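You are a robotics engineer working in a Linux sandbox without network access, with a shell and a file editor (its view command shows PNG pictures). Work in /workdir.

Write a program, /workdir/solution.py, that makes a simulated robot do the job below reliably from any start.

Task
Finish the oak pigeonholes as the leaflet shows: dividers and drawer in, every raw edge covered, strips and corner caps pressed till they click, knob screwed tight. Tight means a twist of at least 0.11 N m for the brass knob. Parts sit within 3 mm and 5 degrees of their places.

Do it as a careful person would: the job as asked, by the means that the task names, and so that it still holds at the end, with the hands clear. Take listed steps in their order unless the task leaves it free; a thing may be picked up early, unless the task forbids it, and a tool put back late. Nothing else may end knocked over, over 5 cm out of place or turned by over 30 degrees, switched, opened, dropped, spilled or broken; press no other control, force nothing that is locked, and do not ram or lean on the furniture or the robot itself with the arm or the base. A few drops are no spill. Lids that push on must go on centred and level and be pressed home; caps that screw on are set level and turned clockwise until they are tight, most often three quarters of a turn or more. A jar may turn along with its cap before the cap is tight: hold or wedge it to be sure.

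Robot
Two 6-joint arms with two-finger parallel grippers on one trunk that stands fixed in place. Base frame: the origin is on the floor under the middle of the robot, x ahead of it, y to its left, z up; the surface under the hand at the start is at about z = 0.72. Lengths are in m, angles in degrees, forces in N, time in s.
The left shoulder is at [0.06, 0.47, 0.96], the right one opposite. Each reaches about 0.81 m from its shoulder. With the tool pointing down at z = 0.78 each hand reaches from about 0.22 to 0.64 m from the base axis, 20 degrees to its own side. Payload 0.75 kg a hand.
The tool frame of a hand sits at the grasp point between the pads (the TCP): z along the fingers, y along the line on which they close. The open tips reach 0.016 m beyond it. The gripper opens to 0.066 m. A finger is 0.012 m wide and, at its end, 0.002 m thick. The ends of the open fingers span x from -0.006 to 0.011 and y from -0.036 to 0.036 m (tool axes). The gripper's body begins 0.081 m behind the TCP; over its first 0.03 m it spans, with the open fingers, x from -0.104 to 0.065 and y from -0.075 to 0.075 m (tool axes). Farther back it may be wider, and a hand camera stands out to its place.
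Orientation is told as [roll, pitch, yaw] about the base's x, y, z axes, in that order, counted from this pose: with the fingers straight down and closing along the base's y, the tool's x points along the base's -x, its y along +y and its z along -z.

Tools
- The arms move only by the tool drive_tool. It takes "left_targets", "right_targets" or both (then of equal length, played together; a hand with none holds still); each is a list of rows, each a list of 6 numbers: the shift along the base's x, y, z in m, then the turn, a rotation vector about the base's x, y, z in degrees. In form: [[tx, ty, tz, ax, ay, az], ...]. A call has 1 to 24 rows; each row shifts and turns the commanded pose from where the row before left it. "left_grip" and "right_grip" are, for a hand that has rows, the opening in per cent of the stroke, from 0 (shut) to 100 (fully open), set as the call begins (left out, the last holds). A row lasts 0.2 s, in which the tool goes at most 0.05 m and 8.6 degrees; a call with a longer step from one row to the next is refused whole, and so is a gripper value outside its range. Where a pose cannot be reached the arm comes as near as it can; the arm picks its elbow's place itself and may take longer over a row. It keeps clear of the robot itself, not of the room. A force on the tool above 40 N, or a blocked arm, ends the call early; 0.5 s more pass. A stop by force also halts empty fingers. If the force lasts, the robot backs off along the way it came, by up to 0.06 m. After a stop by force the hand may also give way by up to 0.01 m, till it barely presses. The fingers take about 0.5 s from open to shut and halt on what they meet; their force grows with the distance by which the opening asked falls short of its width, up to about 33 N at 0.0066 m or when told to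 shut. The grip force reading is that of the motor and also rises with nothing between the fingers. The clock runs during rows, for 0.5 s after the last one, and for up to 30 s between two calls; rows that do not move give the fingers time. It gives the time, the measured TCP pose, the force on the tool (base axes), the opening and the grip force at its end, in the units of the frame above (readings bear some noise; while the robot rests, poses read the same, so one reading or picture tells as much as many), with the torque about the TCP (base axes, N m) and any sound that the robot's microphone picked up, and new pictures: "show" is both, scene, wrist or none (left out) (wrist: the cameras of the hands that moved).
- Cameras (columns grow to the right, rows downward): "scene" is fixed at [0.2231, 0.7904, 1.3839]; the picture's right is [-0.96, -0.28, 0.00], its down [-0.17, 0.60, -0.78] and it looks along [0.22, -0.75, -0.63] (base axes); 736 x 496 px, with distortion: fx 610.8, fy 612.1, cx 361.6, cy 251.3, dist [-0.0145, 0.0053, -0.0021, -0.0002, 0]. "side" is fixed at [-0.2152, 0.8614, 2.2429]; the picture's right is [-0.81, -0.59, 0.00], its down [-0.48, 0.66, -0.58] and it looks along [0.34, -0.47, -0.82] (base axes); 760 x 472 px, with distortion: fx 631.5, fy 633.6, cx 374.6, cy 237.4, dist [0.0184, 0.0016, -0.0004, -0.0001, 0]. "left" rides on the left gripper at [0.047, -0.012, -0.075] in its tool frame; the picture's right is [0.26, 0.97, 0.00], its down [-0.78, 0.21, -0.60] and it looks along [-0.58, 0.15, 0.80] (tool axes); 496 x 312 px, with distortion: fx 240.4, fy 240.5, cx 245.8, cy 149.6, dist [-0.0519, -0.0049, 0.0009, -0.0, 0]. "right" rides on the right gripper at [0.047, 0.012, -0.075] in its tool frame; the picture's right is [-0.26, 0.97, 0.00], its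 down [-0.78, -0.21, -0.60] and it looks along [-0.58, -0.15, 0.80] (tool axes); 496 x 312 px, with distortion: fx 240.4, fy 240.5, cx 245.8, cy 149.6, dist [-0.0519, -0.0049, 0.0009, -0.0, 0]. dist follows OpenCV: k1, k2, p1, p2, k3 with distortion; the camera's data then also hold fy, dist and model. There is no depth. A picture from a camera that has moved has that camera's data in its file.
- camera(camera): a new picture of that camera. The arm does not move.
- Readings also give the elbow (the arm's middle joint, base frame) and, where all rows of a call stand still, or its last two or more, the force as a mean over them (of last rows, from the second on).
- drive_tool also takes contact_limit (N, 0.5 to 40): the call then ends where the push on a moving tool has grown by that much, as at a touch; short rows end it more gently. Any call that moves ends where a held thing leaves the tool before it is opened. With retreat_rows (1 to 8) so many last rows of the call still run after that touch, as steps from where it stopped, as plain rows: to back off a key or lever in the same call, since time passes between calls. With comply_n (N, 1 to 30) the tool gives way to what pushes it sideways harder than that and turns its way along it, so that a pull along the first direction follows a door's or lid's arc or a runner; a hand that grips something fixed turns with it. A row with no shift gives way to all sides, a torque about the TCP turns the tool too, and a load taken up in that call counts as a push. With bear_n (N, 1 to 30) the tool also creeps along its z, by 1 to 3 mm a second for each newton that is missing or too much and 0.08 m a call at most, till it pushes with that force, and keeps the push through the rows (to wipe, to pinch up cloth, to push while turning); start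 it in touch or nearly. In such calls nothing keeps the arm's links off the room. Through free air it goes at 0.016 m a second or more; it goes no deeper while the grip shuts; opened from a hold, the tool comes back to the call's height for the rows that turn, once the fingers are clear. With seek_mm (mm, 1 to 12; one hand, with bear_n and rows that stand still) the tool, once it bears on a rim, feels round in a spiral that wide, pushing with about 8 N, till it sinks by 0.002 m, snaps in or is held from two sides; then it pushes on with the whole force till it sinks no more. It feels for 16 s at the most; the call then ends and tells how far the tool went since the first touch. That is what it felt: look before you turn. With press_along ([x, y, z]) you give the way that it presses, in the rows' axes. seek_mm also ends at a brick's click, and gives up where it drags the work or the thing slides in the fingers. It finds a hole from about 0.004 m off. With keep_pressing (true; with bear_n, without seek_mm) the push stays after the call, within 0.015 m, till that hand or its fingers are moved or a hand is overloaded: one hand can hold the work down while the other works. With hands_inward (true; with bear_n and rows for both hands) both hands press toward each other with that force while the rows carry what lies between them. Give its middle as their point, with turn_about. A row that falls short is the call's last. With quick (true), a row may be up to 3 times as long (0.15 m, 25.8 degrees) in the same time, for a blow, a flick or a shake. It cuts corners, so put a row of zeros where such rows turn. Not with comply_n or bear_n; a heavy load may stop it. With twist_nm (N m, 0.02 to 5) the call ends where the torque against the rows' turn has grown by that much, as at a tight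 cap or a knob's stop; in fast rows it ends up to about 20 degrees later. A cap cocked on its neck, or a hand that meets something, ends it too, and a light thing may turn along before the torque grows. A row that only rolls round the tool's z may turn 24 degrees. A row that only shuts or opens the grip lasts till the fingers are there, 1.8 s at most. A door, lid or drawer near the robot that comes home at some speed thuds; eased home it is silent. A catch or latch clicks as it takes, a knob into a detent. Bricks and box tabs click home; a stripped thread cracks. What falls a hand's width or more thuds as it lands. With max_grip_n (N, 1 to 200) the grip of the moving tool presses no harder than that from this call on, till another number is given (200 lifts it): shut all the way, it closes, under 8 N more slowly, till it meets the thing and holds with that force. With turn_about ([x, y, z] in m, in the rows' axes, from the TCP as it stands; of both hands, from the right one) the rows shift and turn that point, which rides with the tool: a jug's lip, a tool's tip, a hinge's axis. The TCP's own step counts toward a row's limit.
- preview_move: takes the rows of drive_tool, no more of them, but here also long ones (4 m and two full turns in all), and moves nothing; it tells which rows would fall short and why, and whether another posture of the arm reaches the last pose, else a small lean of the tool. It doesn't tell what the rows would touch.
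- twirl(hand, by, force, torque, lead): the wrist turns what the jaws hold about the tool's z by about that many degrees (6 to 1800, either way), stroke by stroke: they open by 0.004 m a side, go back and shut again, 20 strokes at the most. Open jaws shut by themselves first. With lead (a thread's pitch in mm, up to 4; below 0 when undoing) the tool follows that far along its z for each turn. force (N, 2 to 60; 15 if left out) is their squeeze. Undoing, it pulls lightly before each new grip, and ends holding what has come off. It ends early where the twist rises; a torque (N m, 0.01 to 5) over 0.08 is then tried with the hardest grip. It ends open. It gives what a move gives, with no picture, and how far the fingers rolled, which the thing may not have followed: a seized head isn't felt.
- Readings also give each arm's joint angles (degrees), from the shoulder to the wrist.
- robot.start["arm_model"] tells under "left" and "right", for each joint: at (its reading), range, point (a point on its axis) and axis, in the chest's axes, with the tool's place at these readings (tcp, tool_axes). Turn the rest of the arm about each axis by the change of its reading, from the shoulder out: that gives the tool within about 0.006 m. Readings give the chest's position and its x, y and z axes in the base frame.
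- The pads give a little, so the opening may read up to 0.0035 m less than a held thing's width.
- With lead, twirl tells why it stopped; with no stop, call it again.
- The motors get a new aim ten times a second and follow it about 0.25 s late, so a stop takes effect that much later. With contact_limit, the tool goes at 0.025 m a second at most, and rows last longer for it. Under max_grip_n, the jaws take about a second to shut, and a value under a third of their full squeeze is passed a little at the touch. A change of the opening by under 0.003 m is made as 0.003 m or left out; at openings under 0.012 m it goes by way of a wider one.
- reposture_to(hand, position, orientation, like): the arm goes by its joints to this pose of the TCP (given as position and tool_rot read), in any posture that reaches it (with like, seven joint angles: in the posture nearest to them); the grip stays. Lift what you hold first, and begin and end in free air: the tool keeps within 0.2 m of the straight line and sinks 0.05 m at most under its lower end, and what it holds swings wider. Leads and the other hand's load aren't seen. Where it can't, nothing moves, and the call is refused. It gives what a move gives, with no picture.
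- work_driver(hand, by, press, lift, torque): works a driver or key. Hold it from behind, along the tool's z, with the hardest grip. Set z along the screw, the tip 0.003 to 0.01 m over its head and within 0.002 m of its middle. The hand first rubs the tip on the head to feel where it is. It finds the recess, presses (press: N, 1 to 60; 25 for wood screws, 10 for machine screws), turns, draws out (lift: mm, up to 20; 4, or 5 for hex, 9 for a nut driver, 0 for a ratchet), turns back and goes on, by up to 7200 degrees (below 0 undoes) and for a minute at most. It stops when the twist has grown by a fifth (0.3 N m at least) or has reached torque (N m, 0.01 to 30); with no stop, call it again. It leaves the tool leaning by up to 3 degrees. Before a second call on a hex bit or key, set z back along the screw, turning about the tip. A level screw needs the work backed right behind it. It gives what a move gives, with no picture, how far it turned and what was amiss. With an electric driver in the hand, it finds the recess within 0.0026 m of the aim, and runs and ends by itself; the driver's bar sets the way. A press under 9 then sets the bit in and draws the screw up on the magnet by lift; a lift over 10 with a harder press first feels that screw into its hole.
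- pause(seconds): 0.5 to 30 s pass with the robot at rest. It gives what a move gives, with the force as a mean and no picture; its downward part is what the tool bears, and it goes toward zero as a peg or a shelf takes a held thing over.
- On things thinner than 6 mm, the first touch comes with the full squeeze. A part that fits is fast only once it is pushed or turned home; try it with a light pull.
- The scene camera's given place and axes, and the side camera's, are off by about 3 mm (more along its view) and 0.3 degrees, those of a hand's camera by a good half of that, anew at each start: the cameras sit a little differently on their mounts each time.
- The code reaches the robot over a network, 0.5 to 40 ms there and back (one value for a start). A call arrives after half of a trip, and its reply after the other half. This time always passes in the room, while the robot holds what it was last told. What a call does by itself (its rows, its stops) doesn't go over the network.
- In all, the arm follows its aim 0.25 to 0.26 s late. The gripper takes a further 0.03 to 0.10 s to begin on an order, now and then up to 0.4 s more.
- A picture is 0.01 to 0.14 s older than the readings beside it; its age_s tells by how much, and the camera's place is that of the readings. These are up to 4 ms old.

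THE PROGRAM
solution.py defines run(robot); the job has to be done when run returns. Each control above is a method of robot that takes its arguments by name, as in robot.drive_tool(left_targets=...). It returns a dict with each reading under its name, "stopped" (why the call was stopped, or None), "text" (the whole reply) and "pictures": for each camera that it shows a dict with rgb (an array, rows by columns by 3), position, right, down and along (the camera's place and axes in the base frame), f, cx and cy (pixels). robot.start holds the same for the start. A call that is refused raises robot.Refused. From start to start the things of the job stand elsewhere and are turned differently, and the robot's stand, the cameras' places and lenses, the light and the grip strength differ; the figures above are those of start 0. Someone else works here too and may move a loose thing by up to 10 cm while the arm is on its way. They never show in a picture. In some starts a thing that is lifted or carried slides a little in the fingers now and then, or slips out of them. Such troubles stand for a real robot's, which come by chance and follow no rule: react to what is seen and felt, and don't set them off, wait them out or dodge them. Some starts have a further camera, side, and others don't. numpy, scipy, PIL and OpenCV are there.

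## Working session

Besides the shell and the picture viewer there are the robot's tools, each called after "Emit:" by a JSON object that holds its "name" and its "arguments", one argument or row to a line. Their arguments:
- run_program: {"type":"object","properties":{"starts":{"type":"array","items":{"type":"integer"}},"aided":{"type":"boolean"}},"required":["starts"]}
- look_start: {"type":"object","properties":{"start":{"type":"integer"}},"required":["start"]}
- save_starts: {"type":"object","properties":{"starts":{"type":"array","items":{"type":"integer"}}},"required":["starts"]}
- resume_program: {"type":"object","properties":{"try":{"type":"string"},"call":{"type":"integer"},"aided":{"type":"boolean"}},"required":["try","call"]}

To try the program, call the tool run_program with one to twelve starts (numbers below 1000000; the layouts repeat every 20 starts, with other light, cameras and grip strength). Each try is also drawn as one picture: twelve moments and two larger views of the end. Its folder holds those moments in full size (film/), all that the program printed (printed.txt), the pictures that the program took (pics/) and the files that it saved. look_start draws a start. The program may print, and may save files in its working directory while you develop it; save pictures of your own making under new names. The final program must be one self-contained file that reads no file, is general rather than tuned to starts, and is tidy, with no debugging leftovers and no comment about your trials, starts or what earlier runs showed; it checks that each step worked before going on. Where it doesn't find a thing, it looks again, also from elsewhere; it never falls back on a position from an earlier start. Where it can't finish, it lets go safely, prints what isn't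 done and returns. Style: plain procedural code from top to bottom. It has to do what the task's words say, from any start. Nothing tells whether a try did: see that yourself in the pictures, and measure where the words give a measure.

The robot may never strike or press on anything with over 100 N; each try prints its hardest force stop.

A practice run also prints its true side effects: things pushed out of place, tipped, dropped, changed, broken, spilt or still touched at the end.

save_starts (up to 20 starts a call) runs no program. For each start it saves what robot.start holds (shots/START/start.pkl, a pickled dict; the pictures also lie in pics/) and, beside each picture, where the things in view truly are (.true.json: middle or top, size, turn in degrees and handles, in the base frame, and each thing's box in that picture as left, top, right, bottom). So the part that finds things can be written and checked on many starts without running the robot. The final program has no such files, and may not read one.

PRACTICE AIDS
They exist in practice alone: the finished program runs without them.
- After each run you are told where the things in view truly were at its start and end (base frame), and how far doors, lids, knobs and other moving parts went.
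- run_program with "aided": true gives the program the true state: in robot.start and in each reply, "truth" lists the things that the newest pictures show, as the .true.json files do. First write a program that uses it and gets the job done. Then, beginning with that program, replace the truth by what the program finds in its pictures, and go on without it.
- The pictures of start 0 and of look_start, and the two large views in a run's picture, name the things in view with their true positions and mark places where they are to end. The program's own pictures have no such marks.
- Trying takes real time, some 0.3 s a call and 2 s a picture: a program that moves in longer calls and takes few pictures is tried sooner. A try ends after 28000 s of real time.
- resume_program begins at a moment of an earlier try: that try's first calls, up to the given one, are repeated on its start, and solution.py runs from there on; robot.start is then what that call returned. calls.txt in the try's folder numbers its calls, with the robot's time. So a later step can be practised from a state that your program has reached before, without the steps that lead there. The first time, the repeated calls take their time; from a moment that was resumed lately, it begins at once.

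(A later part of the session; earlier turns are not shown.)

View /workdir/runs/049_start139/film.png

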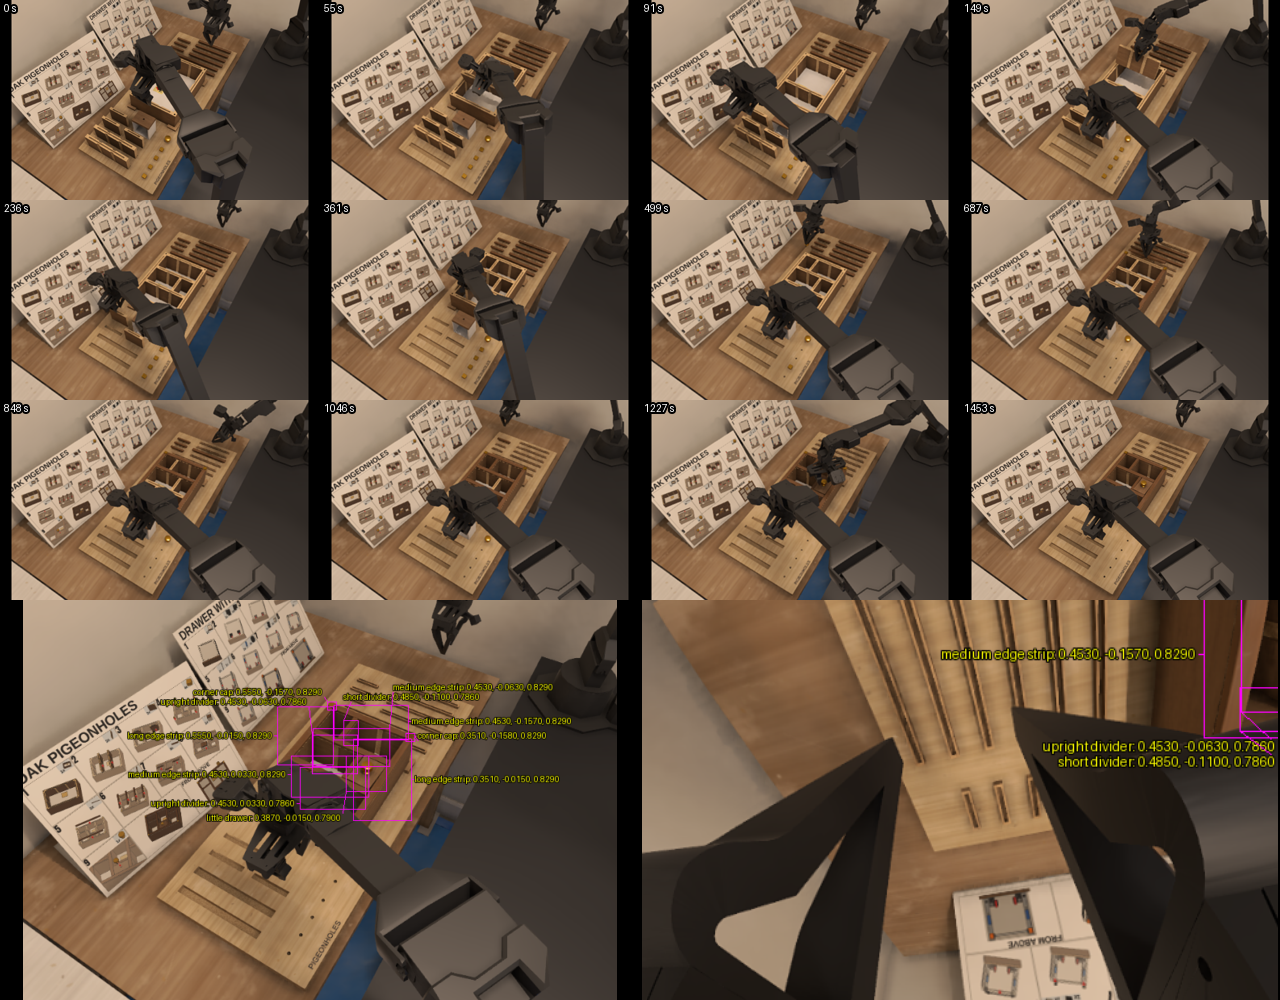

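View /workdir/pics/end049.png

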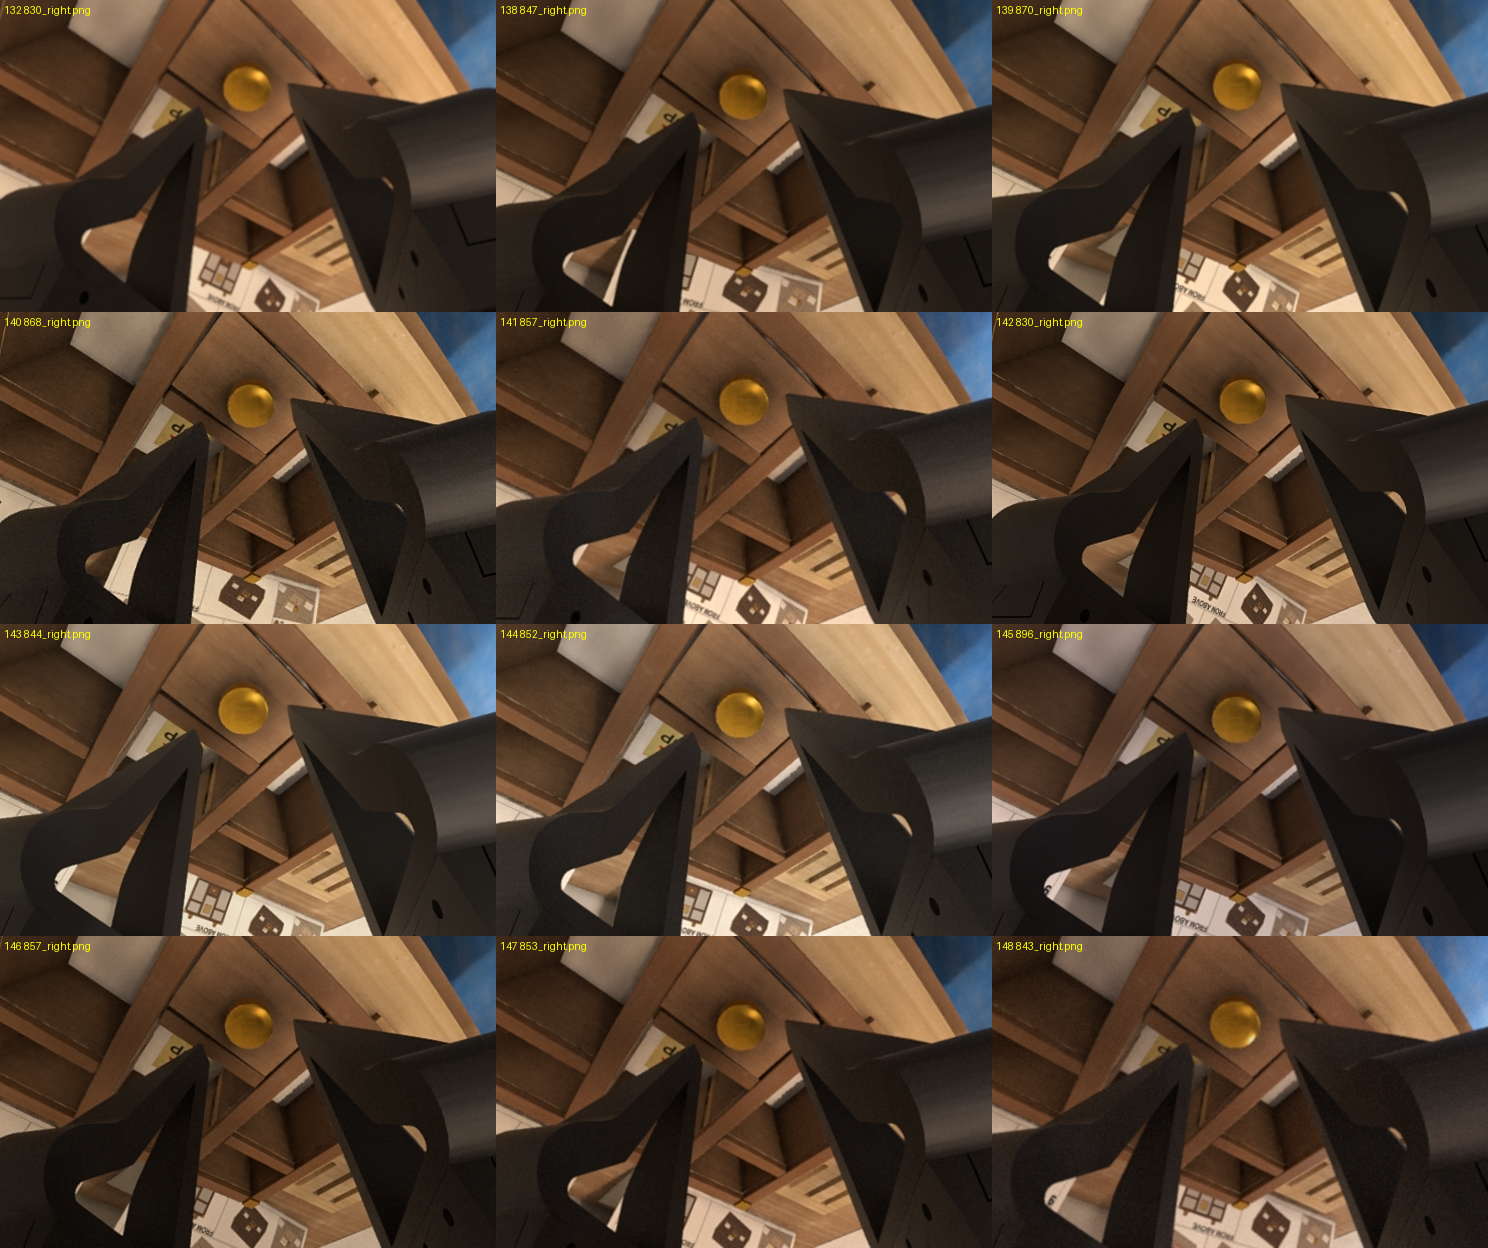

